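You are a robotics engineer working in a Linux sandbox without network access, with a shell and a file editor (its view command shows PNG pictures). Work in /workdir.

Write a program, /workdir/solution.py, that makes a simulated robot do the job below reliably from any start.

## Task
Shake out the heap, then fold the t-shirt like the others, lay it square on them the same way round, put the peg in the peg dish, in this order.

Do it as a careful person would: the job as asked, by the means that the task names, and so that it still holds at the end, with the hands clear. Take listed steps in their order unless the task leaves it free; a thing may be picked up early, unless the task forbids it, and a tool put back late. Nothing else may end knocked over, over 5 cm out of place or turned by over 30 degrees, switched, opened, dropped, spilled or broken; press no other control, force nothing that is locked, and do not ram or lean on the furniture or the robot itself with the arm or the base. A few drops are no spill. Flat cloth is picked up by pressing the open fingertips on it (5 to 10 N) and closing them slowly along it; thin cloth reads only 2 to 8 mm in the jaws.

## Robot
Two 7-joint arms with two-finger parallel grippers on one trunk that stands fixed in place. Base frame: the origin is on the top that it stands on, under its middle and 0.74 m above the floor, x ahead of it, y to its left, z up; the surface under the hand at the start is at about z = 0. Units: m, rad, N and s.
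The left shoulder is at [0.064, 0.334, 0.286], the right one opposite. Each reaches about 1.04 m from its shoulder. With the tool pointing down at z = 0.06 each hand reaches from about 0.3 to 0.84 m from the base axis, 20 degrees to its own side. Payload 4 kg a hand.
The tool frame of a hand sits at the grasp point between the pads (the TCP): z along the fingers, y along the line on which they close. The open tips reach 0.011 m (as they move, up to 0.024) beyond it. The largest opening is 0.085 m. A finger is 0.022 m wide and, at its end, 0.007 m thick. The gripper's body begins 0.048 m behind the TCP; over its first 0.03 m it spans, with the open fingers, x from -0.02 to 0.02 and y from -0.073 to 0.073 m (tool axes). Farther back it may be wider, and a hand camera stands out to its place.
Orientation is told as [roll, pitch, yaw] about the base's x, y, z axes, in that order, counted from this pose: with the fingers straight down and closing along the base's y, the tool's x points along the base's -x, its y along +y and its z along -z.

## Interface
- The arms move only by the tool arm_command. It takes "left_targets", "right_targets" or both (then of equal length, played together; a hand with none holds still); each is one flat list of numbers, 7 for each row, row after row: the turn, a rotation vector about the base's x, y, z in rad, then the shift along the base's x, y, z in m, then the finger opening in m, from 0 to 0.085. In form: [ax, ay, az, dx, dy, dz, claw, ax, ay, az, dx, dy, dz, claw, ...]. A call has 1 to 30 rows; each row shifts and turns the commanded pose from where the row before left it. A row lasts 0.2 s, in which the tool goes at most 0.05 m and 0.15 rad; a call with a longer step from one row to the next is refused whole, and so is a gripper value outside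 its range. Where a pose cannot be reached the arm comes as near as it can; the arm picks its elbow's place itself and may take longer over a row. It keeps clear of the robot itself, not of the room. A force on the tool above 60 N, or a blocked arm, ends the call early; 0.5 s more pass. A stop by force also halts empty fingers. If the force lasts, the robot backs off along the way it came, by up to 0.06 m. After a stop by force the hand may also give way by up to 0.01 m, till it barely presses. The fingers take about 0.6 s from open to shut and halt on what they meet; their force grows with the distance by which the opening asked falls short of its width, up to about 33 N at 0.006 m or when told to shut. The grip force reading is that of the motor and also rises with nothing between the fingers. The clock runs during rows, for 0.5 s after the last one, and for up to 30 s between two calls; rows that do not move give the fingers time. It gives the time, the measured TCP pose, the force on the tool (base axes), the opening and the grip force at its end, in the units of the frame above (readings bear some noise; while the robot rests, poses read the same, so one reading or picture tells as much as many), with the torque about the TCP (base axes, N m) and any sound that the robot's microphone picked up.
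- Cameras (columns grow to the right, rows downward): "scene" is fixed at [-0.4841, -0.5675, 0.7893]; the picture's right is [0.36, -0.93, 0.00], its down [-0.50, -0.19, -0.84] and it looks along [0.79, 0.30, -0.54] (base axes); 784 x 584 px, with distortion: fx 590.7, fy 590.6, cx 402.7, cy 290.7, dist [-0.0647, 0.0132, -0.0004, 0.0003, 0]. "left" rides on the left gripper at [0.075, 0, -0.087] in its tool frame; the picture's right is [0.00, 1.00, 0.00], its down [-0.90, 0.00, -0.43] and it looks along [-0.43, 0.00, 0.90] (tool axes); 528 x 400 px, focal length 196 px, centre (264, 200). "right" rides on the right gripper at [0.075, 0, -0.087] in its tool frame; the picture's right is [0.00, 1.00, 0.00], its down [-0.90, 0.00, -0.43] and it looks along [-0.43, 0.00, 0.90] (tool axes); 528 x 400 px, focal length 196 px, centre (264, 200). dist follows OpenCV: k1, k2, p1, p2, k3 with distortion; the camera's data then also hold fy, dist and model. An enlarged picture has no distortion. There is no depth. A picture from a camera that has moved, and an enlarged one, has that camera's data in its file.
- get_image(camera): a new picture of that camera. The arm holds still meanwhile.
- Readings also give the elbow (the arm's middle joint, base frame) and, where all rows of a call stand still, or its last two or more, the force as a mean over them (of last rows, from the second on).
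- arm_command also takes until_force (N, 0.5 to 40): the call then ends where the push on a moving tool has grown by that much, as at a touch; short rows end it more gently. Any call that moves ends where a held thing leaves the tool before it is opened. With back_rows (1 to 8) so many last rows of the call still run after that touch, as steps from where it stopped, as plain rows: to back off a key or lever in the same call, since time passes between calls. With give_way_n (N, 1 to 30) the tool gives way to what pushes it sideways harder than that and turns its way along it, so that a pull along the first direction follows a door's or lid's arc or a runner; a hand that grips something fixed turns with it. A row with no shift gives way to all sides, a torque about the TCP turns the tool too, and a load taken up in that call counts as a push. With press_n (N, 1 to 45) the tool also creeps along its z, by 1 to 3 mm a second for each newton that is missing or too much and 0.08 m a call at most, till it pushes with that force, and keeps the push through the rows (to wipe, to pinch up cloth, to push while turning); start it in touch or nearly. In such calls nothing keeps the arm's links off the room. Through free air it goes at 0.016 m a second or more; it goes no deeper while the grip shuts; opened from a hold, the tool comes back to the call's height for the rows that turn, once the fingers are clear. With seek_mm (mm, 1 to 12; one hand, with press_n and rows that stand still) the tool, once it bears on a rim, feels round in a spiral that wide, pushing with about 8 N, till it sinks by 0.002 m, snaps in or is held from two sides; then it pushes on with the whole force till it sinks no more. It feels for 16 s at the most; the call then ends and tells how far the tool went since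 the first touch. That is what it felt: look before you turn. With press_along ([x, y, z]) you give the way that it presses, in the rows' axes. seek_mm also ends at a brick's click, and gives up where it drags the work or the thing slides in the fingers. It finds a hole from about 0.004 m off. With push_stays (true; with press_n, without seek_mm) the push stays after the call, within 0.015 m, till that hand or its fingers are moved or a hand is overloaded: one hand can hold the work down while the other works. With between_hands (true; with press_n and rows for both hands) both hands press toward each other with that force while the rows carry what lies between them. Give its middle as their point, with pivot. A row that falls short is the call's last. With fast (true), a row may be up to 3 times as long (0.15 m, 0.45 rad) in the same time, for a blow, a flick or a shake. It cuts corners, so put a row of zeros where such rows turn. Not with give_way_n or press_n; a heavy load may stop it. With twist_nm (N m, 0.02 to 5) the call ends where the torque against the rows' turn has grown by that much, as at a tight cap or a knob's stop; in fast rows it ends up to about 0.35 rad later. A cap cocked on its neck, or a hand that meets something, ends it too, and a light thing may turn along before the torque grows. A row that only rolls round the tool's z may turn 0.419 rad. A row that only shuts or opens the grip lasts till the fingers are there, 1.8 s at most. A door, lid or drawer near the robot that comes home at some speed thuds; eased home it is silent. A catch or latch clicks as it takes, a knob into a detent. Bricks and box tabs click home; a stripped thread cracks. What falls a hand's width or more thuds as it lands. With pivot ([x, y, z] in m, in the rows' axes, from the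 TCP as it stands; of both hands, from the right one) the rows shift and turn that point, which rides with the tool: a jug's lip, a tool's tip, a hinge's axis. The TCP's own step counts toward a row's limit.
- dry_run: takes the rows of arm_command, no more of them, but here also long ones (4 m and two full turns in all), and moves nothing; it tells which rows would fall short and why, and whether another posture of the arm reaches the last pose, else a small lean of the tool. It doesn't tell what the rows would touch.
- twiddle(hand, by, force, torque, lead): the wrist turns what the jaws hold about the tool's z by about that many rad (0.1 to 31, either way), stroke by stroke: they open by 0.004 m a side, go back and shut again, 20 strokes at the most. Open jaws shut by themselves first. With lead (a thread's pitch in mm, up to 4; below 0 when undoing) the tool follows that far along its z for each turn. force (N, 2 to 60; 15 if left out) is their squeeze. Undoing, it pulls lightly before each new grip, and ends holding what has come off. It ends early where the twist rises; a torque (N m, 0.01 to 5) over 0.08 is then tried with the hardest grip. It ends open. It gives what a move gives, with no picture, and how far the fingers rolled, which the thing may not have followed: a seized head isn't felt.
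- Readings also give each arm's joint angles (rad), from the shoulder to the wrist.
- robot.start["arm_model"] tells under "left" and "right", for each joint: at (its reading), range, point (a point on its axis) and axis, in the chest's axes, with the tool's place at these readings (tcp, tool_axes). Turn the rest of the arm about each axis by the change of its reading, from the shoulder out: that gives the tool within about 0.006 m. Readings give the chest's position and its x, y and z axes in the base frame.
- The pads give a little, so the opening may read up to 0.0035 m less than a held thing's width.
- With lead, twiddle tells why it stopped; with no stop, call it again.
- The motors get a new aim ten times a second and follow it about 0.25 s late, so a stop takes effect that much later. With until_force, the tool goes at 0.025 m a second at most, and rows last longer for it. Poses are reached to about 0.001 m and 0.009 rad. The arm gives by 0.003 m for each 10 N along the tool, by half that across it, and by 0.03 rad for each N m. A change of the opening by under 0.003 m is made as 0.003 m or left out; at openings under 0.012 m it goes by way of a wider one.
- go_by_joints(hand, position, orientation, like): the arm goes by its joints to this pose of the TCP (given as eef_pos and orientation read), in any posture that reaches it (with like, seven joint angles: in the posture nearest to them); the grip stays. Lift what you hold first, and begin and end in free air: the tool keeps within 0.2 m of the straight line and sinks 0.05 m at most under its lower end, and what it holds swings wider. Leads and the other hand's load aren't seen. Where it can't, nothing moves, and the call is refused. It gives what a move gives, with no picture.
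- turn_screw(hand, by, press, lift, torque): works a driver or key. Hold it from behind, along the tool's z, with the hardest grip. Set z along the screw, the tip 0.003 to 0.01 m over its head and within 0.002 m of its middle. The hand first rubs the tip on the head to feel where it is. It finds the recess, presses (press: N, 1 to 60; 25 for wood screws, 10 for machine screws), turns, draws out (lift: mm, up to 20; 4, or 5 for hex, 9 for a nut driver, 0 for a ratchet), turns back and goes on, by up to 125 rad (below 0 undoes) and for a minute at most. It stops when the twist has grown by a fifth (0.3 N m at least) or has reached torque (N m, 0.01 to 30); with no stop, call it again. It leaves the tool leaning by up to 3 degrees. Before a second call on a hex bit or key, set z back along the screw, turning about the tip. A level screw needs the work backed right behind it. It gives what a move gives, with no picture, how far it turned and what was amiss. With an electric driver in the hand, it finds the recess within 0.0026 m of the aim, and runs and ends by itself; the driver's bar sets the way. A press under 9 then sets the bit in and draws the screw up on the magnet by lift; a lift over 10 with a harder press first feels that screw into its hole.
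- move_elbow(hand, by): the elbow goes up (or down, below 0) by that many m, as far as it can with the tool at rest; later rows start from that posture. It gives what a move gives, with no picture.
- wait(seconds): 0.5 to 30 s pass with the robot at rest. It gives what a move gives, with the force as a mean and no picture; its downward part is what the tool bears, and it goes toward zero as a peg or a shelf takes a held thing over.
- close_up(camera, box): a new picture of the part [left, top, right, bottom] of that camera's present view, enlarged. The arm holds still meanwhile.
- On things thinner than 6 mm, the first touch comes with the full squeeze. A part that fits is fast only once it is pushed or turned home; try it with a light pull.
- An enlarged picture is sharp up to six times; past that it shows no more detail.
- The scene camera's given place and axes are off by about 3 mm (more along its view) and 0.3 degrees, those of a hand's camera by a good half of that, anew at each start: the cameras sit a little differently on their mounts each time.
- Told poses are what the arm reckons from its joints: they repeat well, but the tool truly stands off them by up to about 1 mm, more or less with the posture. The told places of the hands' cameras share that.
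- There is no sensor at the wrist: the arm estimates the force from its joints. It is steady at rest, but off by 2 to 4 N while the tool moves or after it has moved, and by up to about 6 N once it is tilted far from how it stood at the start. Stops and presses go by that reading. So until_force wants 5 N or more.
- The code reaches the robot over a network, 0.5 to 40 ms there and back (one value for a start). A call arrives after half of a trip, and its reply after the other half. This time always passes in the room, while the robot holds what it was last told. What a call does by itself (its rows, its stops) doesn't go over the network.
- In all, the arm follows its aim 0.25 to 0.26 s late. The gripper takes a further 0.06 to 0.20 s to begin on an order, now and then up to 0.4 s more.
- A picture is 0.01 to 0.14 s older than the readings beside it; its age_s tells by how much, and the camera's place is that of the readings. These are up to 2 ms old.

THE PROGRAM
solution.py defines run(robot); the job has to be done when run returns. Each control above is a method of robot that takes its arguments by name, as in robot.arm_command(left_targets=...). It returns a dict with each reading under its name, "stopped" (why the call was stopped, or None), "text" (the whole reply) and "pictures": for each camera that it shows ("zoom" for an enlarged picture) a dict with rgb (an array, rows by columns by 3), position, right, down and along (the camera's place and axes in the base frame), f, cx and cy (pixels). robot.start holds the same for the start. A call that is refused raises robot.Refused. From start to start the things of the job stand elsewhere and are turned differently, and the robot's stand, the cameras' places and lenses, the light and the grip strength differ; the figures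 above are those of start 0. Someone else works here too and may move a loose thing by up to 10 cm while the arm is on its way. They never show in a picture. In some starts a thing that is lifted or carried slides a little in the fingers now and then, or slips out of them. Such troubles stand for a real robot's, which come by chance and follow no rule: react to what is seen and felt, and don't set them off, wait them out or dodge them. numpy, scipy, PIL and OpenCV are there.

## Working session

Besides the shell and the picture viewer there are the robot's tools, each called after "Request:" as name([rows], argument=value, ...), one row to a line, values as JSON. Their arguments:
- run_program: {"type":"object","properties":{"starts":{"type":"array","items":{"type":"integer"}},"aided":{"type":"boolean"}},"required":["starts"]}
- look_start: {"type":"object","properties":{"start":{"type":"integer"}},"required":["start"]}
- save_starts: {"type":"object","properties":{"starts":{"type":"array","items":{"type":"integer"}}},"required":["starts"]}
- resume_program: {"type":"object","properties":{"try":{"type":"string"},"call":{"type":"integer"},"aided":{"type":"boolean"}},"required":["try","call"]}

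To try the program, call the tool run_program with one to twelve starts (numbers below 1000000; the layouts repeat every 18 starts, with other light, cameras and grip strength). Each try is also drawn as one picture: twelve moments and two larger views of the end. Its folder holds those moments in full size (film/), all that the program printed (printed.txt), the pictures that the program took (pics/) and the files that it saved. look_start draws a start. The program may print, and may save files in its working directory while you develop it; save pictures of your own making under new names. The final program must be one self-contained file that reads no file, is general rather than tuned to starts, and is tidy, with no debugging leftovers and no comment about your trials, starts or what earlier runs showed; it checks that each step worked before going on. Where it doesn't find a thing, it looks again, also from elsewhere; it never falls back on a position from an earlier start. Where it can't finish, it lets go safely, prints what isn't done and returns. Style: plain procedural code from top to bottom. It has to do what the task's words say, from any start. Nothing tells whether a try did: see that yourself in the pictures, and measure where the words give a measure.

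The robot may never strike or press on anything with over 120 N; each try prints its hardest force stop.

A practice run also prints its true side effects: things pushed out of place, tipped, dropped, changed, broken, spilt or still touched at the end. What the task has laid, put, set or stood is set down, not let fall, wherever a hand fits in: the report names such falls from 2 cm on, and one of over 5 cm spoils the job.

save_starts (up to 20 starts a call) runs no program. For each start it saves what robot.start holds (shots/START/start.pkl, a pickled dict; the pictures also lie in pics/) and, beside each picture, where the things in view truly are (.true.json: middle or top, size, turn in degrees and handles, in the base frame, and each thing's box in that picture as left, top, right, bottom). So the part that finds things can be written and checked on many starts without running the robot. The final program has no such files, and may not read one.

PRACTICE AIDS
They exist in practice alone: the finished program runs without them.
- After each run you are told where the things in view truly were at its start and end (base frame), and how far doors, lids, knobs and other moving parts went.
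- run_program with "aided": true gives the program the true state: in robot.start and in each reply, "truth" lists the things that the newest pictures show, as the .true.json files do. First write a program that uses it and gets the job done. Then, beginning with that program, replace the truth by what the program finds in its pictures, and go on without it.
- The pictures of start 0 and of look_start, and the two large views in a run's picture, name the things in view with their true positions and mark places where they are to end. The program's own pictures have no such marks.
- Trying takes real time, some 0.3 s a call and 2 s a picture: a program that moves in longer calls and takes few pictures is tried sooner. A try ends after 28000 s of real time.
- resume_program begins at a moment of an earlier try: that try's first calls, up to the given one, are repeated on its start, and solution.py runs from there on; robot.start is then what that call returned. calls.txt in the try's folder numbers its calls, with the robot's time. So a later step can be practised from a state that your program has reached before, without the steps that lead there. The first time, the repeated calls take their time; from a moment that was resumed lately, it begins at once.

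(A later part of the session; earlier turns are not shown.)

```bash
cd /workdir && cat src/c_unfold.py
```

```text
# ---------------------------------------------------------------- handling cloth

def shelf_edge():
    return state['corner'][1] - 0.255


def work_middle():
    """The y of the middle of the free table between the shelf and the tray."""
    return state['corner'][1] - 0.58


def parked(hand):
    if hand == 'left':
        return to([0.19, min(shelf_edge() - 0.11, 0.12), 0.38], yaw=2.0, lean=(-0.25, 0.2), grip=OPEN, firm=STEADY)
    return to([0.3, -0.6, 0.4], yaw=2.4, grip=OPEN, firm=STEADY)


def settle_left_elbow():
    """Swing the elbow of the parked left arm back to the side away from the shelf, if it has drifted."""
    pose, like = parked('left')[0], [1.74, 0.26, 0.97, 1.49, -0.24, 1.83, 0.36]
    least = 1.35 if state['corner'][0] < 0.71 else 0.3
    if not least < state['reply']['left_joint angles'][0] < 2.15:
        angles = turn_of(pose)[0].as_euler('xyz').tolist()
        take_reading(state['robot'].go_by_joints(hand='left', position=pose[:3].tolist(), orientation=angles, like=like))


def beside_shelf(point):
    """Where a hand can come down or go up on its way to or from a point of the table."""
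    return [point[0], min(point[1], shelf_edge() - 0.1)]


def shirt_mask(picture, z=0.005):
    wall, edge = state['corner']
    rgb = plan_view(picture, z)
    beside_pile = (PLAN_Y > edge - 0.92) | (PLAN_X > wall - 0.33)
    cloth = colour_mask(rgb, 'blue') & beside_pile | grown(colour_mask(rgb, 'yellow'), 1) & (PLAN_Y > edge - 0.92)
    return largest_blob(cloth & (PLAN_Y < edge) & (PLAN_X > wall - 0.8))


def rising(hand):
    x, y, z = state[hand][:3]
    return to(beside_shelf([x, y]), z=max(z, 0.16), lean=None)


def overview():
    """Look down on the free table with the right hand's camera."""
    view = to([0.33, work_middle(), 0.5], yaw=np.pi, lean=(0.14, 0), grip=OPEN, firm=AIMED)
    move(left=[rising('left'), parked('left')], right=[rising('right'), view], speed=0.7)
    settle_left_elbow()
    return photograph('right')


def tip_reach(opening):
    """How far the fingertips stand beyond the TCP."""
    return 0.0571 * np.sqrt(1 - ((opening / 2 - 0.005) / 0.0571) ** 2) - 0.0328


def pinch(spots, opening=0.06, floor=0.0, lean=(0, 0)):
    """Press the open fingertips on flat cloth and close them slowly along it. spots: hand -> (point, yaw)."""
    points = {hand: [to(beside_shelf(point), z=floor + 0.15, yaw=yaw, lean=lean, grip=opening, firm=STEADY),
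                     to(point, z=floor + 0.06, lean=lean, firm=PINCH), to(z=floor + 0.035, lean=lean, firm=PINCH)]
              for hand, (point, yaw) in spots.items()}
    paths = extend(route(speed=[0.7, 0.4, 0.15], **points), np.zeros((3, 3)))
    for path in paths.values():
        lean = np.linalg.norm(path[-1, 3:5])
        path[-3:, 2] = floor + tip_reach(opening) * np.cos(lean) + 0.011 * np.sin(lean) + np.array([0.004, 0, 0])
    play(paths)
    grips = np.r_[np.arange(opening - 0.012, 0.011, -0.012), 0, 0, 0, 0]
    rises = np.diff(tip_reach(np.r_[opening, opening, grips[:-1]]))
    rises[-4:] = [0.0006, -0.0012, 0.0012, 0.0012]
    play(extend(staying(*spots), np.outer(rises, [0, 0, 1]), grips))
    check_holds(*spots)


def let_go(*hands):
    paths = extend(staying(*hands), np.outer([0.001, 0.001, 0.001], [0, 0, 1]), 0.05)
    for hand, path in paths.items():
        back = turn_of(path[-1]).apply([0, 0, 0.025])[0]
        paths[hand] = extend({hand: path}, [back, back])[hand]
    play(paths)


def shaken(paths, times=2):
    return extend(paths, np.outer([0, -0.09] + [0.09, -0.09] * times + [0.05, 0.04, 0], [0, 0, 1]))


def take_heap():
    """Take the crumpled shirt by its top with the right hand."""
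    for height in (0.095, 0.05, 0):
        cloth = points_of(shirt_mask(overview(), 0.05))
        if len(cloth) < 1000:
            raise Setback('the shirt is not in sight')
        point = cloth[np.argmin(np.linalg.norm(cloth - cloth.mean(0), axis=1))]
        yaw = jaw_yaw('right', point, across(point - SHOULDER['right'][:2]))
        if height == 0:
            return pinch({'right': (point, yaw)})
        paths = route(right=[to(point, z=0.2, yaw=yaw, firm=STEADY), to(z=height, firm=PINCH)], speed=[0.7, 0.3])
        play(extend(paths, np.outer([0, 0.001, 0.001, 0.001, 0.001], [0, 0, 1]), [OPEN, 0, 0, 0, 0]))
        if holds('right'):
            return


def take_lowest_tip(hand, longest):
    """Shake the shirt from one hand, trail its lowest end on the table and pinch that with the other hand.

    Returns the length of the cloth between the two grips."""
    free, side, middle = OTHER[hand], 1 if hand == 'left' else -1, work_middle()
    start = np.array([0.47, middle - 0.13 * side])
    end = np.array([0.27, middle + 0.22]) if hand == 'left' else np.array([0.36, middle - 0.27])
    way = unit(end - start)
    yaw = heading(start - SHOULDER[hand][:2]) + np.pi
    halfway = (np.array(beside_shelf(state[hand])) + start) / 2
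    waypoints = {hand: [rising(hand), to(halfway, z=0.45, yaw=yaw), to(start, z=longest + 0.1)],
                 free: [rising(free), parked(free), parked(free)]}
    paths = route(speed=0.55, **waypoints)
    shake = shaken({hand: paths[hand]})[hand]
    play({hand: shake, free: extend(paths, np.zeros((len(shake) - len(paths[free]), 3)))[free]})
    check_holds(hand)
    if free == 'left':
        settle_left_elbow()
    low = longest - np.linalg.norm(end - start)
    view = start + 0.05 * way + 0.1 * unit(SHOULDER[free][:2] - start)
    outward = unit(view - SHOULDER[free][:2])
    view = to(view, z=0.36, yaw=heading(outward) + np.pi, lean=0.3 * outward, firm=STEADY)
    waypoints = {hand: [to(z=longest), to((start + end) / 2, z=(longest + low) / 2), to(end, z=low, firm=(1, 1, 2))],
                 free: [parked(free), parked(free), view]}
    move(speed=[0.25, 0.35, 0.35], **waypoints)
    while True:
        cloth = points_of(shirt_mask(photograph(free)))
        behind = (end - cloth) @ way
        if len(cloth) > 200 and behind.max() > 0.13:
            break
        if state[hand][2] < 0.1:
            raise Setback('no end of the shirt trails on the table')
        end = end + 0.06 * way
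        move(speed=0.3, **{hand: [to(end, z=max(state[hand][2] - 0.17, 0.06), lean=None, firm=STEADY)]})
    tip = end_of(cloth, -way)
    length = state[hand][2] + np.linalg.norm(tip - end)
    pinch({free: (tip, jaw_yaw(free, tip, across(way)))})
    return length


def carry(span, stations, speed, raised=None):
    """Poses that take the edge held between the hands, kept along y, through stations of the left hand.

    A hand that holds beyond the fold line is raised by as much, so that the shirt hangs square."""
    turned = state['right'][5] + np.pi / 2 - heading(state['left'] - state['right'])
    yaws = {'left': np.pi / 2, 'right': np.pi / 2 if turned < np.pi + 0.4 else 1.5 * np.pi}
    waypoints = {}
    for hand, offset in (('left', 0), ('right', span)):
        extra = (BODY_HALF - FOLDED_HALF) * (hand == raised)
        waypoints[hand] = [to([x, y - offset, z + extra * (z > 0.035)], yaw=yaws[hand], firm=LOOSE if z > 0.1 else STEADY)
                           for x, y, z in stations]
        if state['left'][2] < 0.1:
            waypoints[hand].insert(0, rising(hand))
    return route(speed=speed, **waypoints)


def lay_out(span, depth, raised=None):
    """Shake the shirt stretched between the hands and draw it out over the table, away from the robot."""
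    far = min(state['corner'][0] - 0.08, 0.61)
    near = max(far - depth - 0.02, 0.14)
    tucked = max(depth + near - far, 0)
    high = shelf_edge() - (0.02 if raised != 'left' and depth > 0.45 else 0.04)
    low = max(work_middle() - 0.28 + span, high)
    hanging = [(0.26, high - 0.04, depth * 0.7 + 0.1), (near + tucked + 0.01, high, depth + 0.1)]
    play(shaken(carry(span, hanging, 0.45, raised), 1))
    check_holds(*HANDS)
    top = near + depth - tucked
    stations = [(near + tucked, high, depth + 0.01), (near, high, depth - tucked), (top - 0.2, high, 0.2),
                (far - 0.02, (low + 2 * high) / 3, 0.04), (far, low, 0.03)]
    play(carry(span, stations, 0.3, raised))
    check_holds(*HANDS)
    let_go(*HANDS)


def draw_out(hand, longest):
    """Change hands to the lowest tip till the grips lie far apart, then lay the shirt out between them."""
    for attempt in range(4):
        length = take_lowest_tip(hand, longest)
        if longest > 0.7 and length > 0.66:
            break
        let_go(hand)
        hand, longest = OTHER[hand], 0.78
    lay_out(min(length - 0.04, 0.69), 0.37)


def pinch_pair(first, second, opening=0.06):
    """Pinch two spots, the jaws travelling across the line between them; returns the hand at the first."""
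    hands = HANDS if first[1] > second[1] else HANDS[::-1]
    pinch({hand: (spot, jaw_yaw(hand, spot, across(first - second))) for hand, spot in zip(hands, (first, second))},
          opening)
    return hands[0]


def lay_open(spot, other, span, beyond):
    """Lift the shirt by two spots of one side and lay it out again, which turns it over."""
    hand = pinch_pair(spot, other)
    lay_out(span, FOLDED_HALF + SLEEVE_REACH, hand if beyond else None)


def begin(robot):
    state.update(robot=robot, corner=np.array([0.63, 0.42]))
    for hand in HANDS:
        state[hand] = np.array([0, 0, 0, 0, 0, 1.0, OPEN])
    take_reading(robot.start)
    corner = find_room_corner(robot.start['pictures']['left'])
    move(left=[to([0.36, 0.0, 0.36], yaw=np.pi / 2, firm=AIMED)], right=[to([0.36, -0.5, 0.36], yaw=2.2, firm=STEADY)], speed=0.7)
    if corner is None:
        corner = find_room_corner(photograph('left'))
    if corner is not None:
        state['corner'] = corner
```

```bash
cd /workdir && cat src/d_fold.py src/f_job.py dev/hook.py dev/main2.py dev/main3.py
```

```text
# ---------------------------------------------------------------- folding

def smooth_out(way):
    """Open the jaws a little and sweep the pinched tufts flat before leaving them."""
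    shifts = np.c_[np.outer([0.002, 0.004, 0.004, 0.015, 0.015, 0], way), [0.001, 0, 0.002, 0.004, 0.012, 0.03]]
    play(extend(staying(*HANDS), shifts, 0.03))


def fold_side(axis, sleeve, hem):
    """Carry the near sleeve and the near corner of the hem over the fold line and lay them on the back."""
    pinch_pair(sleeve, hem, 0.05)
    waypoints = {}
    for hand, spot in zip(HANDS, (sleeve, hem)):
        down, sideways = on_shirt(axis, spot)
        reach = -sideways - FOLDED_HALF - 0.015
        waypoints[hand] = [to(on_table(axis, [down, share * reach - FOLDED_HALF]), z=0.036 + rise * reach, lean=None, firm=(2, 0.3, 4))
                           for share, rise in ((-0.75, 0.5), (0, 0.8), (0.7, 0.5), (1, 0))]
    move(speed=0.2, **waypoints)
    check_holds(*HANDS)
    smooth_out(across(axis[1]))


def fold_hem(axis, length):
    """Lift the hem, which draws the collar out from under the shelf, and lay it on the shoulders."""
    sides, grip = dict(zip(HANDS, (INSET - FOLDED_HALF, FOLDED_HALF - INSET))), length - INSET - 0.003
    yaws = {hand: jaw_yaw(hand, None, across(axis[1]), wanted) for hand, wanted in zip(HANDS, (np.pi / 2, 1.5 * np.pi))}
    pinch({hand: (on_table(axis, [grip, sides[hand]]), yaws[hand]) for hand in HANDS}, 0.05)

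    def carry_hem(stations, speed):
        move(speed=speed, **{hand: [to(on_table(axis, [down, sides[hand]]), z=z, lean=-lean * axis[1], firm=(1, 0.6, 4))
                                    for down, z, lean in stations] for hand in HANDS})
        check_holds(*HANDS)

    slide = np.clip(axis[0][1] - shelf_edge() + 0.12, 0, 0.2)
    carry_hem([(grip - 0.05, 0.15, 0), (grip - 0.03, 0.2 + 0.8 * slide, 0), (0.45, 0.27, 0), (slide + 0.16, 0.19, 0.3)], 0.3)
    down, sideways = on_shirt(axis, points_of(shirt_mask(photograph('right')))).T
    neck = down[np.abs(sideways) < 0.04]
    if len(neck) < 200:
        raise Setback('the collar is not in sight')
    goal = np.percentile(neck, 0.5) - 0.016 + 2 * FOLDED_LENGTH - grip + 0.005
    log('SEE slide', slide, np.percentile(neck, 0.5) - 0.016, goal)
    carry_hem([(goal + 0.02, 0.085, 0), (goal, 0.042, 0)], 0.2)
    smooth_out(-axis[1])


def abreast(stations, speed, firm=(0.4, 0.2, 3)):
    """Poses that take the line between the hands through stations: its middle and the way that it faces."""
    line = (state['left'] - state['right'])[:2]
    half, facing = np.linalg.norm(line) / 2, heading(-across(line))
    return route(speed=speed, **{
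        hand: [to([x - side * half * np.sin(angle), y + side * half * np.cos(angle), z],
                  yaw=state[hand][5] + angle - facing, firm=firm) for x, y, z, angle in stations]
        for hand, side in zip(HANDS, (1, -1))})


def lift_folded(axis):
    """Take the folded shirt, which lies face down, by its shoulders and hem, and turn it to face the robot."""
    spots = {hand: on_table(axis, [GRIP_DOWN, side * (FOLDED_HALF - 0.02)]) for hand, side in zip(HANDS, (1, -1))}
    yaw = heading(across(axis[1]))
    pinch({'left': (spots['left'], yaw + 0.15), 'right': (spots['right'], yaw + np.pi)}, 0.07, lean=(0.4, 0.03))
    x, y = on_table(axis, [GRIP_DOWN, 0])
    play(abreast([(x - 0.01, y - 0.06, 0.16, -1.35), (x - 0.03, y - 0.13, 0.3, -0.9), (0.38, y - 0.22, 0.4, -0.3)], 0.3))
    check_holds(*HANDS)


GRIP_DOWN = 0.06


def lay_on_pile(pile, goal):
    """Swing the hanging shirt back over the pile, let it down there and draw it forward to its place."""
    facing, back = heading(-pile[1]), 0.05
    start = (pile[0][0] - back) / -pile[1][0]

    def stations(places):
        return [(*on_table(pile, [down, 0]), z, facing) for down, z in places]

    play(abreast([(0.3, pile[0][1] + 0.15, 0.4, 0)] + stations([(start - 0.09, 0.4)]), 0.3))
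    check_holds(*HANDS)
    swing = [(0.045, 0.4), (0, 0.4), (0.045, 0.4), (0.09, 0.4), (0.045, 0.39), (0, 0.38), (0, 0.3), (0.03, 0.2), (0.08, 0.14)]
    play(abreast(stations([(start - ahead, z) for ahead, z in swing]), 1))
    play(abreast(stations([(goal + 0.03, 0.1), (goal, PILE_TOP + 0.036)]), 0.15))
    smooth_out(-pile[1])


def look():
    """The plan of the free table and the shirt's patch in it."""
    picture = overview()
    cloth = points_of(shirt_mask(picture))
    if len(cloth) < 1000:
        raise Setback('the shirt is not in sight')
    picture = enlarge('right', picture, cloth)
    return picture, shirt_mask(picture)


def advance():
    """Look at the shirt and do the next thing that it needs; returns its axis once it is folded."""
    picture, mask = look()
    border, cloth = outline_of(mask), points_of(mask)
    area = len(cloth) * CELL ** 2
    collar = find_collar(border)
    log('SEE area', round(area, 3), 'collar', collar)
    if collar:
        logo = colour_mask(plan_view(picture, 0.005), 'yellow')[mask].sum() > 100
        axis, length, flaw = folded_shape(border, collar)
        log('SEE logo', logo, 'shape', axis, length, flaw)
        if logo and flaw < 0.04 and abs(length - FOLDED_LENGTH) < 0.05:
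            return axis
        if logo and flaw < 0.04 and abs(length - SHIRT_LENGTH) < 0.035:
            return fold_in_half(axis)
        corner = find_hem_corner(border, collar)
        shoulder = corner and shoulder_spot(border, collar, corner[1])
        log('SEE corner', corner, corner and on_shirt(collar, border[corner[0]]), 'shoulder', shoulder)
        if shoulder is not None:
            hem = square_hem(border, collar, *corner)
            log('SEE hem', hem, 'neck', neckline_depth(picture, collar, corner[1]))
            if hem is None:
                tip = end_of(cloth[np.linalg.norm(cloth - border[corner[0]], axis=1) < 0.06], collar[1])
                return lay_open(tip, shoulder, SHIRT_LENGTH - 0.09, True)
            if logo or neckline_depth(picture, collar, corner[1]) > 0.01:
                return fold_sides(shoulder, hem)
            return lay_open(hem, shoulder, np.linalg.norm(hem - shoulder), False)
    loose = find_loose_corner(border, cloth)
    log('SEE loose', loose)
    if loose and area > 0.16:
        corner, way = loose
        shoulder = end_of(cloth, [0.5, -np.sign(way[1])])
        hem = corner + (BODY_HALF - FOLDED_HALF) * way - INSET * np.sign(way[1]) * across(way)
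        return lay_open(shoulder, hem, np.clip(np.linalg.norm(shoulder - hem) - 0.01, 0.5, 0.6), True)
    if area < 0.06:
        take_heap()
        return draw_out('right', 0.58)
    tips = list(border[corners_of(border, 15, 1.0)]) or list(border)
    tip = loose[0] if loose else max(tips, key=lambda point: np.linalg.norm(point - cloth.mean(0)) - point[1] / 4)
    tip = end_of(cloth[np.linalg.norm(cloth - tip, axis=1) < 0.06], unit(tip - cloth.mean(0)))
    hand = 'left' if tip[1] > work_middle() + 0.1 else 'right'
    pinch({hand: (tip, jaw_yaw(hand, tip, across(tip - SHOULDER[hand][:2])))})
    return draw_out(hand, 0.78)


def put_down():
    """Lay whatever the hands still hold on the table and open them."""
    holding = [hand for hand in HANDS if holds(hand) and state[hand][2] > 0.12]
    if len(holding) == 2:
        span = np.linalg.norm(state['left'][:2] - state['right'][:2])
        y = work_middle() + min(span / 2, 0.28)
        play(carry(span, [(0.3, y, 0.45), (0.5, y, 0.05)], 0.35))
    elif holding:
        hand, free = holding[0], OTHER[holding[0]]
        points = [to([0.33, work_middle()], z=0.55), to([0.48, work_middle()], z=0.07, firm=STEADY)]
        move(**{hand: points, free: [rising(free), parked(free)]})
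    let_go(*HANDS)


# ---- development harness
import time, pickle, os, re, sys, traceback
np.set_printoptions(precision=3, suppress=True, linewidth=220)
DEV = dict(n=0, t0=time.time(), cpu=time.process_time())
START = int(re.findall(r'start(\d+)', os.getcwd())[0]) if re.findall(r'start(\d+)', os.getcwd()) else -1
def log(*a):
    with open('log.txt', 'a') as f: f.write(' '.join(str(x) for x in a) + '\n')
def where():
    return '>'.join(f.name for f in traceback.extract_stack() if f.name in globals() and f.name not in ('where', 'run', 'main', 'play', 'move'))
class Spy:
    def __init__(self, robot): self.robot = robot; self.start = robot.start; self.Refused = robot.Refused
    def __getattr__(self, name):
        def call(**kw):
            cpu = time.process_time() - DEV['cpu']
            r = getattr(self.robot, name)(**kw); DEV['n'] += 1; n = DEV['n']
            head = f"#{n} [{time.time()-DEV['t0']:.0f}s t={r.get('t', 0):.1f} cpu={cpu:.2f}] {name} {where()}"
            T = next((t for t in r.get('truth') or [] if isinstance(t, dict) and 'lies_open' in t), None)
            if name in ('get_image', 'close_up'):
                log(head, *(['\n     T', {k: v for k, v in T.items() if k not in ('box', 'name', 'corners')}] if T else []))
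                p = r['pictures']['zoom' if name == 'close_up' else kw['camera']]
                pickle.dump(dict(p, truth=T, corner=state['corner'], poses={h: state[h].copy() for h in HANDS}), open(f"p{n:03d}_{('x>'+where()).split('>')[-2]}_{kw['camera']}{'z' if name == 'close_up' else ''}.pkl", 'wb'))
            elif 'left_eef_pos' in r:
                hs = [h for h in HANDS if h + '_targets' in kw or kw.get('hand') == h]
                rows = len(kw.get(hs[0] + '_targets', [])) // 7 if hs else 0
                log(head, f"rows={rows} stop={r['stopped']}", *[f"\n     {h[0]} {np.array(r[h+'_eef_pos'])} o={state[h][3:6].round(2)} F={r[h+'_wrist_force']} w={r[h+'_grip_width']} f={r[h+'_finger_force']} q={np.round(r[h+'_joint angles'], 2)}" for h in hs])
                for k, v in r.items():
                    if k not in ('stopped', 'text', 't', 'truth', 'pictures') and not k.startswith(('left_', 'right_', 'chest')) and 'allow a turn' not in k: log('     !!', k, v)
            pickle.dump({k: v for k, v in state.items() if k not in ('robot', 'reply')}, open(f's{n:03d}.st', 'wb'))
            DEV['cpu'] = time.process_time()
            return r
        return call
def restore(robot, folder, n):
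    state.update(pickle.load(open(f'/workdir/runs/{folder}/s{n:03d}.st', 'rb')), robot=robot); DEV['n'] = n
    r = robot.start if 'left_joint angles' in robot.start else robot.wait(seconds=0.5)
    take_reading(r)
print = log
def run(robot):
    try: main(Spy(robot))
    except Exception: log('EXC', traceback.format_exc())
def main(robot):
    begin(robot)
    for step in range(8):
        try:
            axis = advance()
            if axis:
                log('FOLDED', axis)
                break
        except Setback as e:
            log('SETBACK', e)
            put_down()
        if state['reply']['t'] > 165: look(); break
def main(robot):
    restore(robot, *{23: ('010_start23', 48), 25: ('010_start25', 64)}[START])
    advance()
    move(left=[rising('left'), parked('left')], right=[rising('right'), to([0.25, state['corner'][1] - 1.07, 0.42], yaw=np.pi, lean=(0.1, 0), grip=OPEN, firm=AIMED)], speed=0.7)
    photograph('right')
    log(advance())
```

View /workdir/start0/pics/000_scene.png

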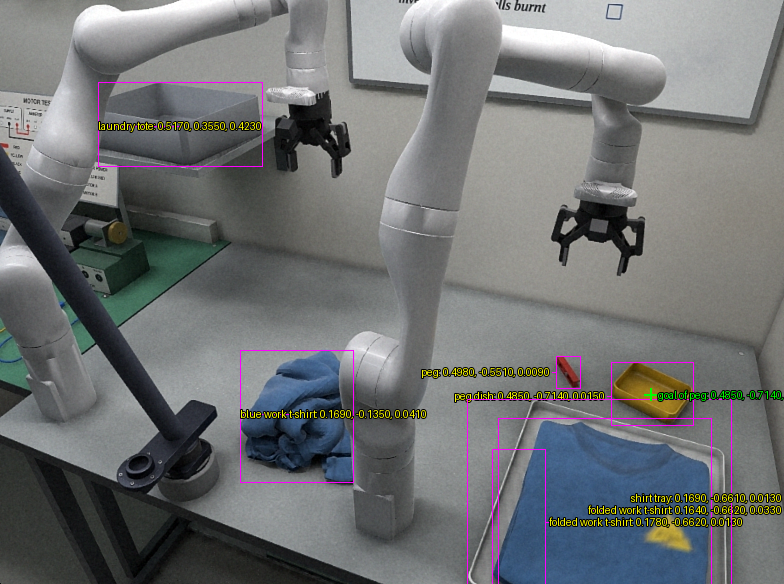

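```bash
cd /workdir && ls runs runs/010_start23 | head -150 | tr '\n' ' '; cat dev/mock.py dev/m3.py dev/m3.sh dev/lg.sh dev/show.py dev/chain.py mk.sh
```

```text
runs: 002_start6 003_start6 004_start0 004_start1 004_start12 004_start6 005_start1 005_start19 005_start24 005_start37 005_start42 005_start6 006_start12 006_start30 006_start6 007_start6 008_start0 008_start1 008_start4 008_start9 009_start10 009_start12 009_start3 009_start6 010_start20 010_start23 010_start25 010_start27 011_start23  runs/010_start23: calls.txt film film.png log.txt p003_overview_right.pkl p004_look_rightz.pkl p006_overview_right.pkl p010_take_lowest_tip_left.pkl p016_take_lowest_tip_right.pkl p023_overview_right.pkl p024_look_rightz.pkl p031_overview_right.pkl p032_look_rightz.pkl p039_overview_right.pkl p040_look_rightz.pkl p047_overview_right.pkl p048_look_rightz.pkl p055_overview_right.pkl p056_look_rightz.pkl p063_overview_right.pkl p064_look_rightz.pkl p071_overview_right.pkl p072_look_rightz.pkl pics printed.txt s001.st s002.st s003.st s004.st s005.st s006.st s007.st s008.st s009.st s010.st s011.st s012.st s013.st s014.st s015.st s016.st s017.st s018.st s019.st s020.st s021.st s022.st s023.st s024.st s025.st s026.st s027.st s028.st s029.st s030.st s031.st s032.st s033.st s034.st s035.st s036.st s037.st s038.st s039.st s040.st s041.st s042.st s043.st s044.st s045.st s046.st s047.st s048.st s049.st s050.st s051.st s052.st s053.st s054.st s055.st s056.st s057.st s058.st s059.st s060.st s061.st s062.st s063.st s064.st s065.st s066.st s067.st s068.st s069.st s070.st s071.st s072.st solution.py import sys; sys.path.insert(0,'/workdir/dev')
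import kin, numpy as np, pickle, time
from scipy.spatial.transform import Rotation as Rot
class Mock:
    Refused=RuntimeError
    def __init__(s,n,G):
        s.start=pickle.load(open(f'/workdir/shots/{n}/start.pkl','rb')); s.G=G; s.t=0
        s.q={h:np.array(s.start[h+'_joint angles']) for h in ('left','right')}; s.g={h:0.085 for h in s.q}; s.worst=9
    def reply(s):
        r=dict(t=s.t,stopped=None,text='')
        for h in s.q:
            t,R,_,_=kin.fk(h,s.q[h]); r[h+'_eef_pos']=t; r[h+'_orientation']=Rot.from_matrix(R@kin.R0).as_euler('xyz'); r[h+'_joint angles']=s.q[h].copy()
            r[h+'_grip_width']=max(s.g[h],0.003); r[h+'_wrist_force']=[0,0,0]; r[h+'_finger_force']=0
        return r
    def arm_command(s,left_targets=None,right_targets=None,fast=False,**kw):
        rows={h:np.reshape(v,(-1,7)) for h,v in (('left',left_targets),('right',right_targets)) if v}
        P={h:list(kin.fk(h,s.q[h])[:2]) for h in rows}; info={h:dict(err=0,room=9,j6=9,lim=9) for h in rows}; arm=9; t0=s.t
        for h in rows:
            assert len(rows[h])<=30
            assert np.linalg.norm(rows[h][:,:3],axis=1).max()<=(0.45 if fast else 0.15) and np.linalg.norm(rows[h][:,3:6],axis=1).max()<=(0.15 if fast else 0.05),rows[h]
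        for i in range(len(next(iter(rows.values())))):
            dt=0.2
            for h in rows:
                r=rows[h][i]; q0=s.q[h]; s.g[h]=r[6]
                for k in range(3):
                    P[h]=[P[h][0]+r[3:6]/3,Rot.from_rotvec(r[:3]/3).as_matrix()@P[h][1]]; s.q[h],e=kin.ik(h,*P[h],s.q[h],20)
                    I=info[h]; I['err']=max(I['err'],e); I['j6']=min(I['j6'],s.q[h][5]); I['lim']=min(I['lim'],(s.G['JOINT_LIMITS']-abs(s.q[h])).min())
                    I['room']=min(I['room'],s.G['room_clearance'](s.G['arm_spheres'](h,s.q[h][None],np.array([r[6]])))[0,:-1].min())
                dt=max(dt,abs(s.q[h]-q0).max()/1.2)
            a,b=kin.chain('left',s.q['left']),kin.chain('right',s.q['right'])
            arm=min(arm,min(kin.segd(a[i],a[i+1],b[j],b[j+1]) for i in range(5) for j in range(5)))
            s.t+=dt
        s.t+=0.5
        r=s.reply()
        bad=arm<0.125 or any(I['err']>0.003 or I['room']<0.012 or I['j6']<0.1 for I in info.values())
        r[('BAD ' if bad else 'ok ')+f'dt={s.t-t0:.1f} arm={arm:.3f}']={h:{k:round(float(v),3) for k,v in I.items()} for h,I in info.items()}
        return r
    def go_by_joints(s,hand,position,orientation,like):
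        T=Rot.from_euler('xyz',orientation).as_matrix()@kin.R0; q,e=kin.ik(hand,np.array(position),T,like); d=abs(q-s.q[hand]).max(); s.t+=d/1.0+0.5; s.q[hand]=q
        r=s.reply(); r[f'ok swing {d:.2f} e={e:.3f}']=''; return r
    def get_image(s,camera): return dict(s.reply(),pictures={camera:{}})
    def close_up(s,camera,box): return dict(s.reply(),pictures={'zoom':{}})
import sys,os; sys.path.insert(0,'/workdir/dev'); from mock import *
os.makedirs('/tmp/mock',exist_ok=True); os.chdir('/tmp/mock'); os.system('rm -f *')
src=''.join(open('/workdir/'+f).read() for f in ('src/a_motion.py','src/b_vision.py','src/c_unfold.py','src/d_fold.py','dev/hook.py'))
src=src.replace("raise Setback(f'the {hand} arm has no clear way')","c=room_clearance(bodies[hand]); i=np.unravel_index(c.argmin(),c.shape); log('BAD noway',hand,c.min(),i,c.shape,bodies[hand][i])")
src=src.replace("    counts = np.maximum(longest(slice(0, 3)) / (0.2","""    if len(sys.argv)>2 and re.search(sys.argv[2],where()):
        for hand in wishes:
            q=follow(hand,np.concatenate([np.linspace(knots[hand][i],knots[hand][i+1],9)[1:] for i in range(len(samples))])[None])[0][7::8]
            for k,qq in zip(knots[hand][1:],q): log('KNOT',hand[0],k[:6].round(2),qq.round(2))
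    counts = np.maximum(longest(slice(0, 3)) / (0.2""")
exec(src)
n=int(sys.argv[1])
def shirt_mask(p,z=0): return (abs(PLAN_X-C[0])<0.14)&(PLAN_Y<shelf_edge()-0.135)&(PLAN_Y>-0.3)
def attempt(f,*a):
    try: f(*a)
    except Setback as e: log('BAD setback',e); let_go(*HANDS)
def main(robot):
    global C
    begin(robot); overview()
    A=np.array; wall,edge=state['corner']
    C=A([min(wall-0.08,0.61)+0.02-0.14,shelf_edge()+0.05]); ax=(C,A([0,-1.0]))
    b=max(-0.33,0.17-C[0])
    attempt(fold_side,ax,on_table(ax,[0.5*-b,b]),on_table(ax,[0.665,-0.225])); overview()
    attempt(fold_hem,ax,0.68); overview()
    attempt(lift_folded,(A([C[0],shelf_edge()-0.12]),ax[1]))
    attempt(lay_on_pile,(A([wall-0.385,edge-1.085+(0.02 if n in(5,) else 0)]),A([-1.0,0])),0.08)
    overview()
run(Mock(n,globals()))
for n in $1; do python dev/m3.py $n $2; echo == $n; grep -A20 EXC /tmp/mock/log.txt; grep -E "KNOT|BAD|!! ok|^#.*arm_command" /tmp/mock/log.txt | sed "s/'err': 0.0, //g; s/\[[0-9]*s t=.*arm_command//; s/stop=None//; s/[{}':]//g" | awk '/!!/{printf "%s",$0; next}{printf "\n%s",$0}' | sed 's/  */ /g' | grep -E "${3:-.}" | cut -c1-200; done
#!/bin/bash
# compact log
grep -v "^     T " $1/log.txt | sed 's/ arm_command//; s/ stop=None//; s/ cpu=[0-9.]*//; s/F=\[[^]]*, \([^],]*\)\]/Fz=\1/' | awk '/^     [lr] /{printf "%s",$0; next}{printf "\n%s",$0}' | sed 's/  */ /g; s/\[ /[/g; s/ \]/]/g' | grep -E "${2:-.}"
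import sys; sys.path.insert(0,'/workdir/dev')
from util import *
def marked(f,res=0.002,x=(-0.1,0.78),y=(-0.9,0.5),z=0.005,raw=False):
    p=load(f)
    if raw: return p['rgb']
    im=top(p,z,x,y,res).copy(); T=p.get('truth')
    if T:
        for k,c in list(enumerate(T['own_corners']))+[('N',T['neck'])]:
            q=(int((y[1]-c[1])/res),int((x[1]-c[0])/res)); cv2.circle(im,q,3,(255,0,255),1); cv2.putText(im,str(k),(q[0]+4,q[1]),0,0.45,(255,0,255))
    return im
if __name__=='__main__':
    out,cols,w=sys.argv[1],int(sys.argv[2]),int(sys.argv[3]); fs=[f for f in sys.argv[4:] if f!='raw']
    sheet([marked(f,raw='raw' in sys.argv) for f in fs],cols,'/workdir/v/'+out+'.png',w or None,[f.replace('runs/','')[:-4] for f in fs])
import numpy as np
def sim(rows,L=0.30,drag=0.5,T=0.2,tau=0.07,mu=0.9,ground=0.05,N=12,trace=False):
    # rows: (B,K,2) absolute hand x,z ; first is the start
    rows=np.asarray(rows,float); B,K,_=rows.shape; dt=0.002; l=L/N
    P=rows[:,:1]+np.c_[np.zeros(N+1),-l*np.arange(N+1)]; V=np.zeros_like(P); h1=rows[:,0].copy(); h2=h1.copy(); out=[]
    for s in range(int(((K-1)*T+0.7)/dt)):
        u=min(s*dt/T,K-1-1e-9); k=int(u); g=rows[:,k]+(rows[:,k+1]-rows[:,k])*(u-k)
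        h1+=(g-h1)*dt/tau; h2+=(h1-h2)*dt/tau
        V[...,1]-=9.81*dt; V*=1-drag*dt; Q=P+V*dt; Q[:,0]=h2
        for it in range(12):
            for o in (0,1):
                a=np.arange(o,N,2); d=Q[:,a+1]-Q[:,a]; n=np.linalg.norm(d,axis=-1,keepdims=True); c=d*(1-l/n)*0.5
                Q[:,a]+=c; Q[:,a+1]-=c; Q[:,0]=h2
        pen=np.maximum(ground-Q[...,1],0); Q[...,1]+=pen; dx=Q[...,0]-P[...,0]; Q[...,0]-=np.clip(dx,-mu*pen,mu*pen)
        V=(Q-P)/dt; P=Q
        if trace and s%25==0: out.append(P.copy())
    return (P,np.array(out)) if trace else P
if __name__=='__main__':
    np.set_printoptions(precision=3,suppress=True,linewidth=200)
    c={'a':[(.2,.375),(.1,.375),(0,.375),(.03,.295),(.09,.195),(.13,.125)],
       'b':[(.2,.39),(.1,.39),(0,.38),(0.0,.28),(.06,.18),(.12,.11)],
       'c':[(.24,.39),(.12,.39),(0,.38),(0.02,.25),(.08,.15),(.12,.11)],
       'd':[(.24,.39),(.12,.39),(0,.38),(0.0,.35),(.06,.22),(.12,.12)],
       'e':[(.16,.39),(.08,.39),(0,.38),(0.02,.28),(.07,.18),(.12,.12)],
       'f':[(.2,.39),(.1,.39),(0,.34),(0.03,.22),(.09,.14),(.12,.12)]}
    for drag in (0.3,2):
      for T in (0.2,0.26):
        P,tr=sim(list(c.values()),drag=drag,T=T,trace=True)
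        print(drag,T,{k:(round(float(p[-1,0]),3),round(float(p[:,0].min()),3)) for k,p in zip(c,P)}, tr[:,:,-1,0].min(0))
#!/bin/bash
cat "$@" > /workdir/solution.py
```

```bash
cd /workdir && python dev/show.py a 4 400 runs/010_start23/p024_look_rightz.pkl runs/010_start23/p032_look_rightz.pkl runs/010_start23/p040_look_rightz.pkl runs/010_start23/p048_look_rightz.pkl runs/010_start23/p056_look_rightz.pkl runs/010_start23/p064_look_rightz.pkl runs/010_start23/p072_look_rightz.pkl; cat dev/util.py dev/kin.py dev/m6.py; cat runs/010_start23/printed.txt | tail -30
```

```text
import pickle, numpy as np, cv2, json, glob, os
from PIL import Image
def load(f):
    if f.endswith('.pkl'): return pickle.load(open(f,'rb'))
    d=json.load(open(f[:-4]+'.json')); d={k:(np.array(v) if isinstance(v,list) else v) for k,v in d.items()}
    d['rgb']=np.array(Image.open(f).convert('RGB')); return d
def proj(p,P):
    d=np.asarray(P,float)-p['position']; z=d@p['along']; x=d@p['right']/z; y=d@p['down']/z
    if 'dist' in p:
        k1,k2,p1,p2,k3=p['dist']; r=x*x+y*y; s=1+k1*r+k2*r*r+k3*r**3
        x,y=x*s+2*p1*x*y+p2*(r+2*x*x),y*s+p1*(r+2*y*y)+2*p2*x*y
    u=p['f']*x+p['cx']; v=p.get('fy',p['f'])*y+p['cy']
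    return np.where(z>0,u,-1e4),np.where(z>0,v,-1e4)
def ray(p,u,v):
    x=(u-p['cx'])/p['f']; y=(v-p['cy'])/p.get('fy',p['f'])
    if 'dist' in p:
        x,y=cv2.undistortPoints(np.array([[[x,y]]],float),np.eye(3),np.array(p['dist'],float))[0,0]
    return p['along']+x*p['right']+y*p['down']
def onz(p,u,v,z=0):
    r=ray(p,u,v); return p['position']+r*(z-p['position'][2])/r[2]
def tri(obs):
    A=np.zeros((3,3));b=np.zeros(3)
    for p,u,v in obs:
        r=ray(p,u,v);r/=np.linalg.norm(r);M=np.eye(3)-np.outer(r,r);A+=M;b+=M@p['position']
    return np.linalg.solve(A,b)
def top(p,z=0,x=(-0.25,0.8),y=(-0.95,0.6),res=0.002,grid=True):
    X,Y=np.meshgrid(np.arange(x[1],x[0],-res),np.arange(y[1],y[0],-res),indexing='ij')
    u,v=proj(p,np.stack([X,Y,np.full_like(X,z)],-1))
    im=cv2.remap(p['rgb'],(u-0.5).astype('f4'),(v-0.5).astype('f4'),cv2.INTER_LINEAR)
    if grid:
        for gx in np.arange(np.ceil(x[0]*10)/10,x[1],0.1):
            r=int(round((x[1]-gx)/res)); im[r:r+1,::3]=(255,255,0); cv2.putText(im,f'{gx:.1f}',(0,r),0,0.35,(255,0,0))
        for gy in np.arange(np.ceil(y[0]*10)/10,y[1],0.1):
            c=int(round((y[1]-gy)/res)); im[::3,c:c+1]=(255,255,0); cv2.putText(im,f'{gy:.1f}',(c,10),0,0.35,(255,0,0))
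    return im
def sheet(ims,cols,name,w=None,labels=None):
    ims=[np.array(Image.open(i).convert('RGB')) if isinstance(i,str) else i for i in ims]
    if w: ims=[cv2.resize(i,(w,int(i.shape[0]*w/i.shape[1])),interpolation=cv2.INTER_AREA) for i in ims]
    W=max(i.shape[1] for i in ims);H=max(i.shape[0] for i in ims)
    out=np.zeros((H*((len(ims)+cols-1)//cols),W*cols,3),'u1')
    for k,i in enumerate(ims):
        out[k//cols*H:k//cols*H+i.shape[0],k%cols*W:k%cols*W+i.shape[1]]=i
        if labels: cv2.putText(out,str(labels[k]),(k%cols*W+4,k//cols*H+16),0,0.5,(255,255,0),1)
    Image.fromarray(out).save(name)
import pickle, numpy as np
from scipy.spatial.transform import Rotation as Rot
np.set_printoptions(precision=3, suppress=True, linewidth=200)
st=pickle.load(open('/workdir/shots/0/start.pkl','rb')); AM=st['arm_model']; CH=np.array([0,0,0.286])
R0=np.diag([-1.,1,-1])
def rod(a,t):
    K=np.array([[0,-a[2],a[1]],[a[2],0,-a[0]],[-a[1],a[0],0]]); return np.eye(3)+np.sin(t)*K+(1-np.cos(t))*K@K
def fk(h,q):
    m=AM[h]; R=np.eye(3); t=np.zeros(3); P=[];A=[]
    for i in range(7):
        a=np.array(m['axis'][i]);a/=np.linalg.norm(a);p=np.array(m['point'][i])
        P.append(R@p+t+CH);A.append(R@a)
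        Ri=rod(a,q[i]-m['at'][i]); t=t+R@(p-Ri@p); R=R@Ri
    return R@np.array(m['tcp'])+t+CH, R@np.array(m['tool_axes']).T, np.array(P), np.array(A)
def ik(h,p,T,q0,it=100):
    q=np.array(q0,float); lo,hi=np.array(AM[h]['range']).T
    for k in range(it):
        t,R,P,A=fk(h,q); e=np.r_[p-t,0.3*Rot.from_matrix(T@R.T).as_rotvec()]
        if np.linalg.norm(e)<5e-4: break
        J=np.r_[np.cross(A,t-P).T,0.3*A.T]
        free=np.ones(7)
        for _ in range(3):
            Jf=J*free; dq=Jf.T@np.linalg.solve(Jf@Jf.T+1e-4*np.eye(6),e)
            bad=((q<=lo+1e-6)&(dq<0))|((q>=hi-1e-6)&(dq>0))
            if not bad.any(): break
            free[bad]=0
        q=np.clip(q+dq*min(1,0.3/np.abs(dq).max()),lo,hi)
    return q,np.linalg.norm(e)
if __name__=='__main__':
    for h in AM:
        print(fk(h,np.zeros(7)))
    print(fk('right',[-1.326, -0.358, -1.066, 1.157, -0.377, 2.053, -3.061]))
def chain(h,q):
    t,R,P,A=fk(h,q); return np.array([P[0]*[1,1,0],P[1],P[3],P[5],t-0.13*R[:,2],t])
def segd(a,b,c,d):
    s=np.linspace(0,1,25)[:,None]; X=a+(b-a)*s; e=d-c; u=np.clip((X-c)@e/(e@e),0,1)[:,None]; return np.linalg.norm(X-c-u*e,axis=1).min()
SH={'left':np.array([0.06,0.33,0.286]),'right':np.array([0.06,-0.33,0.286])}
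def elbow(h,w,psi):
    v=w-SH[h]; d=np.linalg.norm(v); v=v/d; a=(d*d+0.4208**2-0.3143**2)/(2*d); r=np.sqrt(max(0.4208**2-a*a,1e-6))
    side=np.cross([0,0,1],v); side/=np.linalg.norm(side); up=np.cross(v,side)
    return SH[h]+a*v+r*(np.cos(psi)*up+np.sin(psi)*side)
def swivel(h,q):
    c=chain(h,q); v=c[3]-SH[h]; v/=np.linalg.norm(v); side=np.cross([0,0,1],v); side/=np.linalg.norm(side); up=np.cross(v,side); e=c[2]-SH[h]
    return np.arctan2(e@side,e@up)
def aik(h,p,T,psi):
    w=p-0.3095*T[:,2]; e=elbow(h,w,psi); u=(e-SH[h])/np.linalg.norm(e-SH[h]); f=(w-e)/np.linalg.norm(w-e); n=np.cross(u,f); n/=np.linalg.norm(n)
    F=np.c_[np.cross(n,u),n,u]; a=Rot.from_matrix(F).as_euler('ZYZ')
    if abs(a[2])>np.pi/2: a=np.array([a[0]-np.pi*np.sign(a[0]),-a[1],a[2]-np.pi*np.sign(a[2])])
    q4=np.arccos(u@f); b=Rot.from_matrix((F@Rot.from_euler('y',q4).as_matrix()).T@T@np.diag([-1,-1,1.])).as_euler('ZYZ')
    s=1 if h=='left' else -1
    return np.array([-s*a[0],a[1],s*a[2],q4,s*b[0],b[1],s*b[2]])
import sys,os; sys.path.insert(0,'/workdir/dev'); from mock import *
exec(open('/workdir/src/a_motion.py').read())
np.set_printoptions(precision=2,suppress=True,linewidth=220)
from scipy.optimize import minimize
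def body(h,p,lean,yaw,psi):
    T=turn_of(np.r_[p,lean,yaw,0]).as_matrix()[0]@kin.R0; q=kin.aik(h,np.array(p),T,psi); w=p-0.3095*T[:,2]
    return q,arm_spheres(h,q[None],np.array([0.06]))[0],np.linalg.norm(w-SHOULDER[h])
def best(pl,pr,travel,maxlean=0.7):
    n=across(unit(travel)); out=None
    def geo(v):
        ql,sl,dl=body('left',np.r_[pl,0.025],v[0]*n,jaw_yaw('left',pl,travel),v[1]); qr,sr,dr=body('right',np.r_[pr,0.025],v[2]*n,jaw_yaw('right',pr,travel),v[3])
        gap=(np.linalg.norm(sl[:,None]-sr,axis=-1)-ARM_RADII[:,None]-0.045).min()-0.025
        post=min((nearest(s[None],POSTS[None])[0]-ARM_RADII)[4:].min() for s in (sl,sr))-0.06
        return np.array([gap,room_clearance(sl)[:-3].min(),room_clearance(sr)[:-3].min(),post,0.75-max(dl,dr),min(dl,dr)-0.24])
    rng=np.random.default_rng(0); V=rng.uniform(-1,1,(250,4))*[maxlean,1,maxlean,0.7]; s=[geo(v).min() for v in V]; v=V[np.argmax(s)]
    r=minimize(lambda v:-geo(np.clip(v,[-maxlean,-1.2]*2,[maxlean,1.2]*2)).min()+0.004*v@v,v,method='Nelder-Mead',options=dict(maxfev=150))
    return f"{geo(r.x).min():.3f}{'galprs'[geo(r.x).argmin()]}{r.x.round(1)}"
for wall in (0.64,0.74):
  state['corner']=np.array([wall,0.43]); c=min(wall-0.06,0.62)-0.143
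  for name,s in (('left far',1),('left near',-1)):
    for travel in ([0,1],[1,0]):
        print(wall,name,'jaws',travel,*[f'\n    y={y} '+best(np.array([c+s*0.125,y]),np.array([c-s*0.125,y]),travel) for y in (0.16,0.0,-0.15,-0.3,-0.43)])
```

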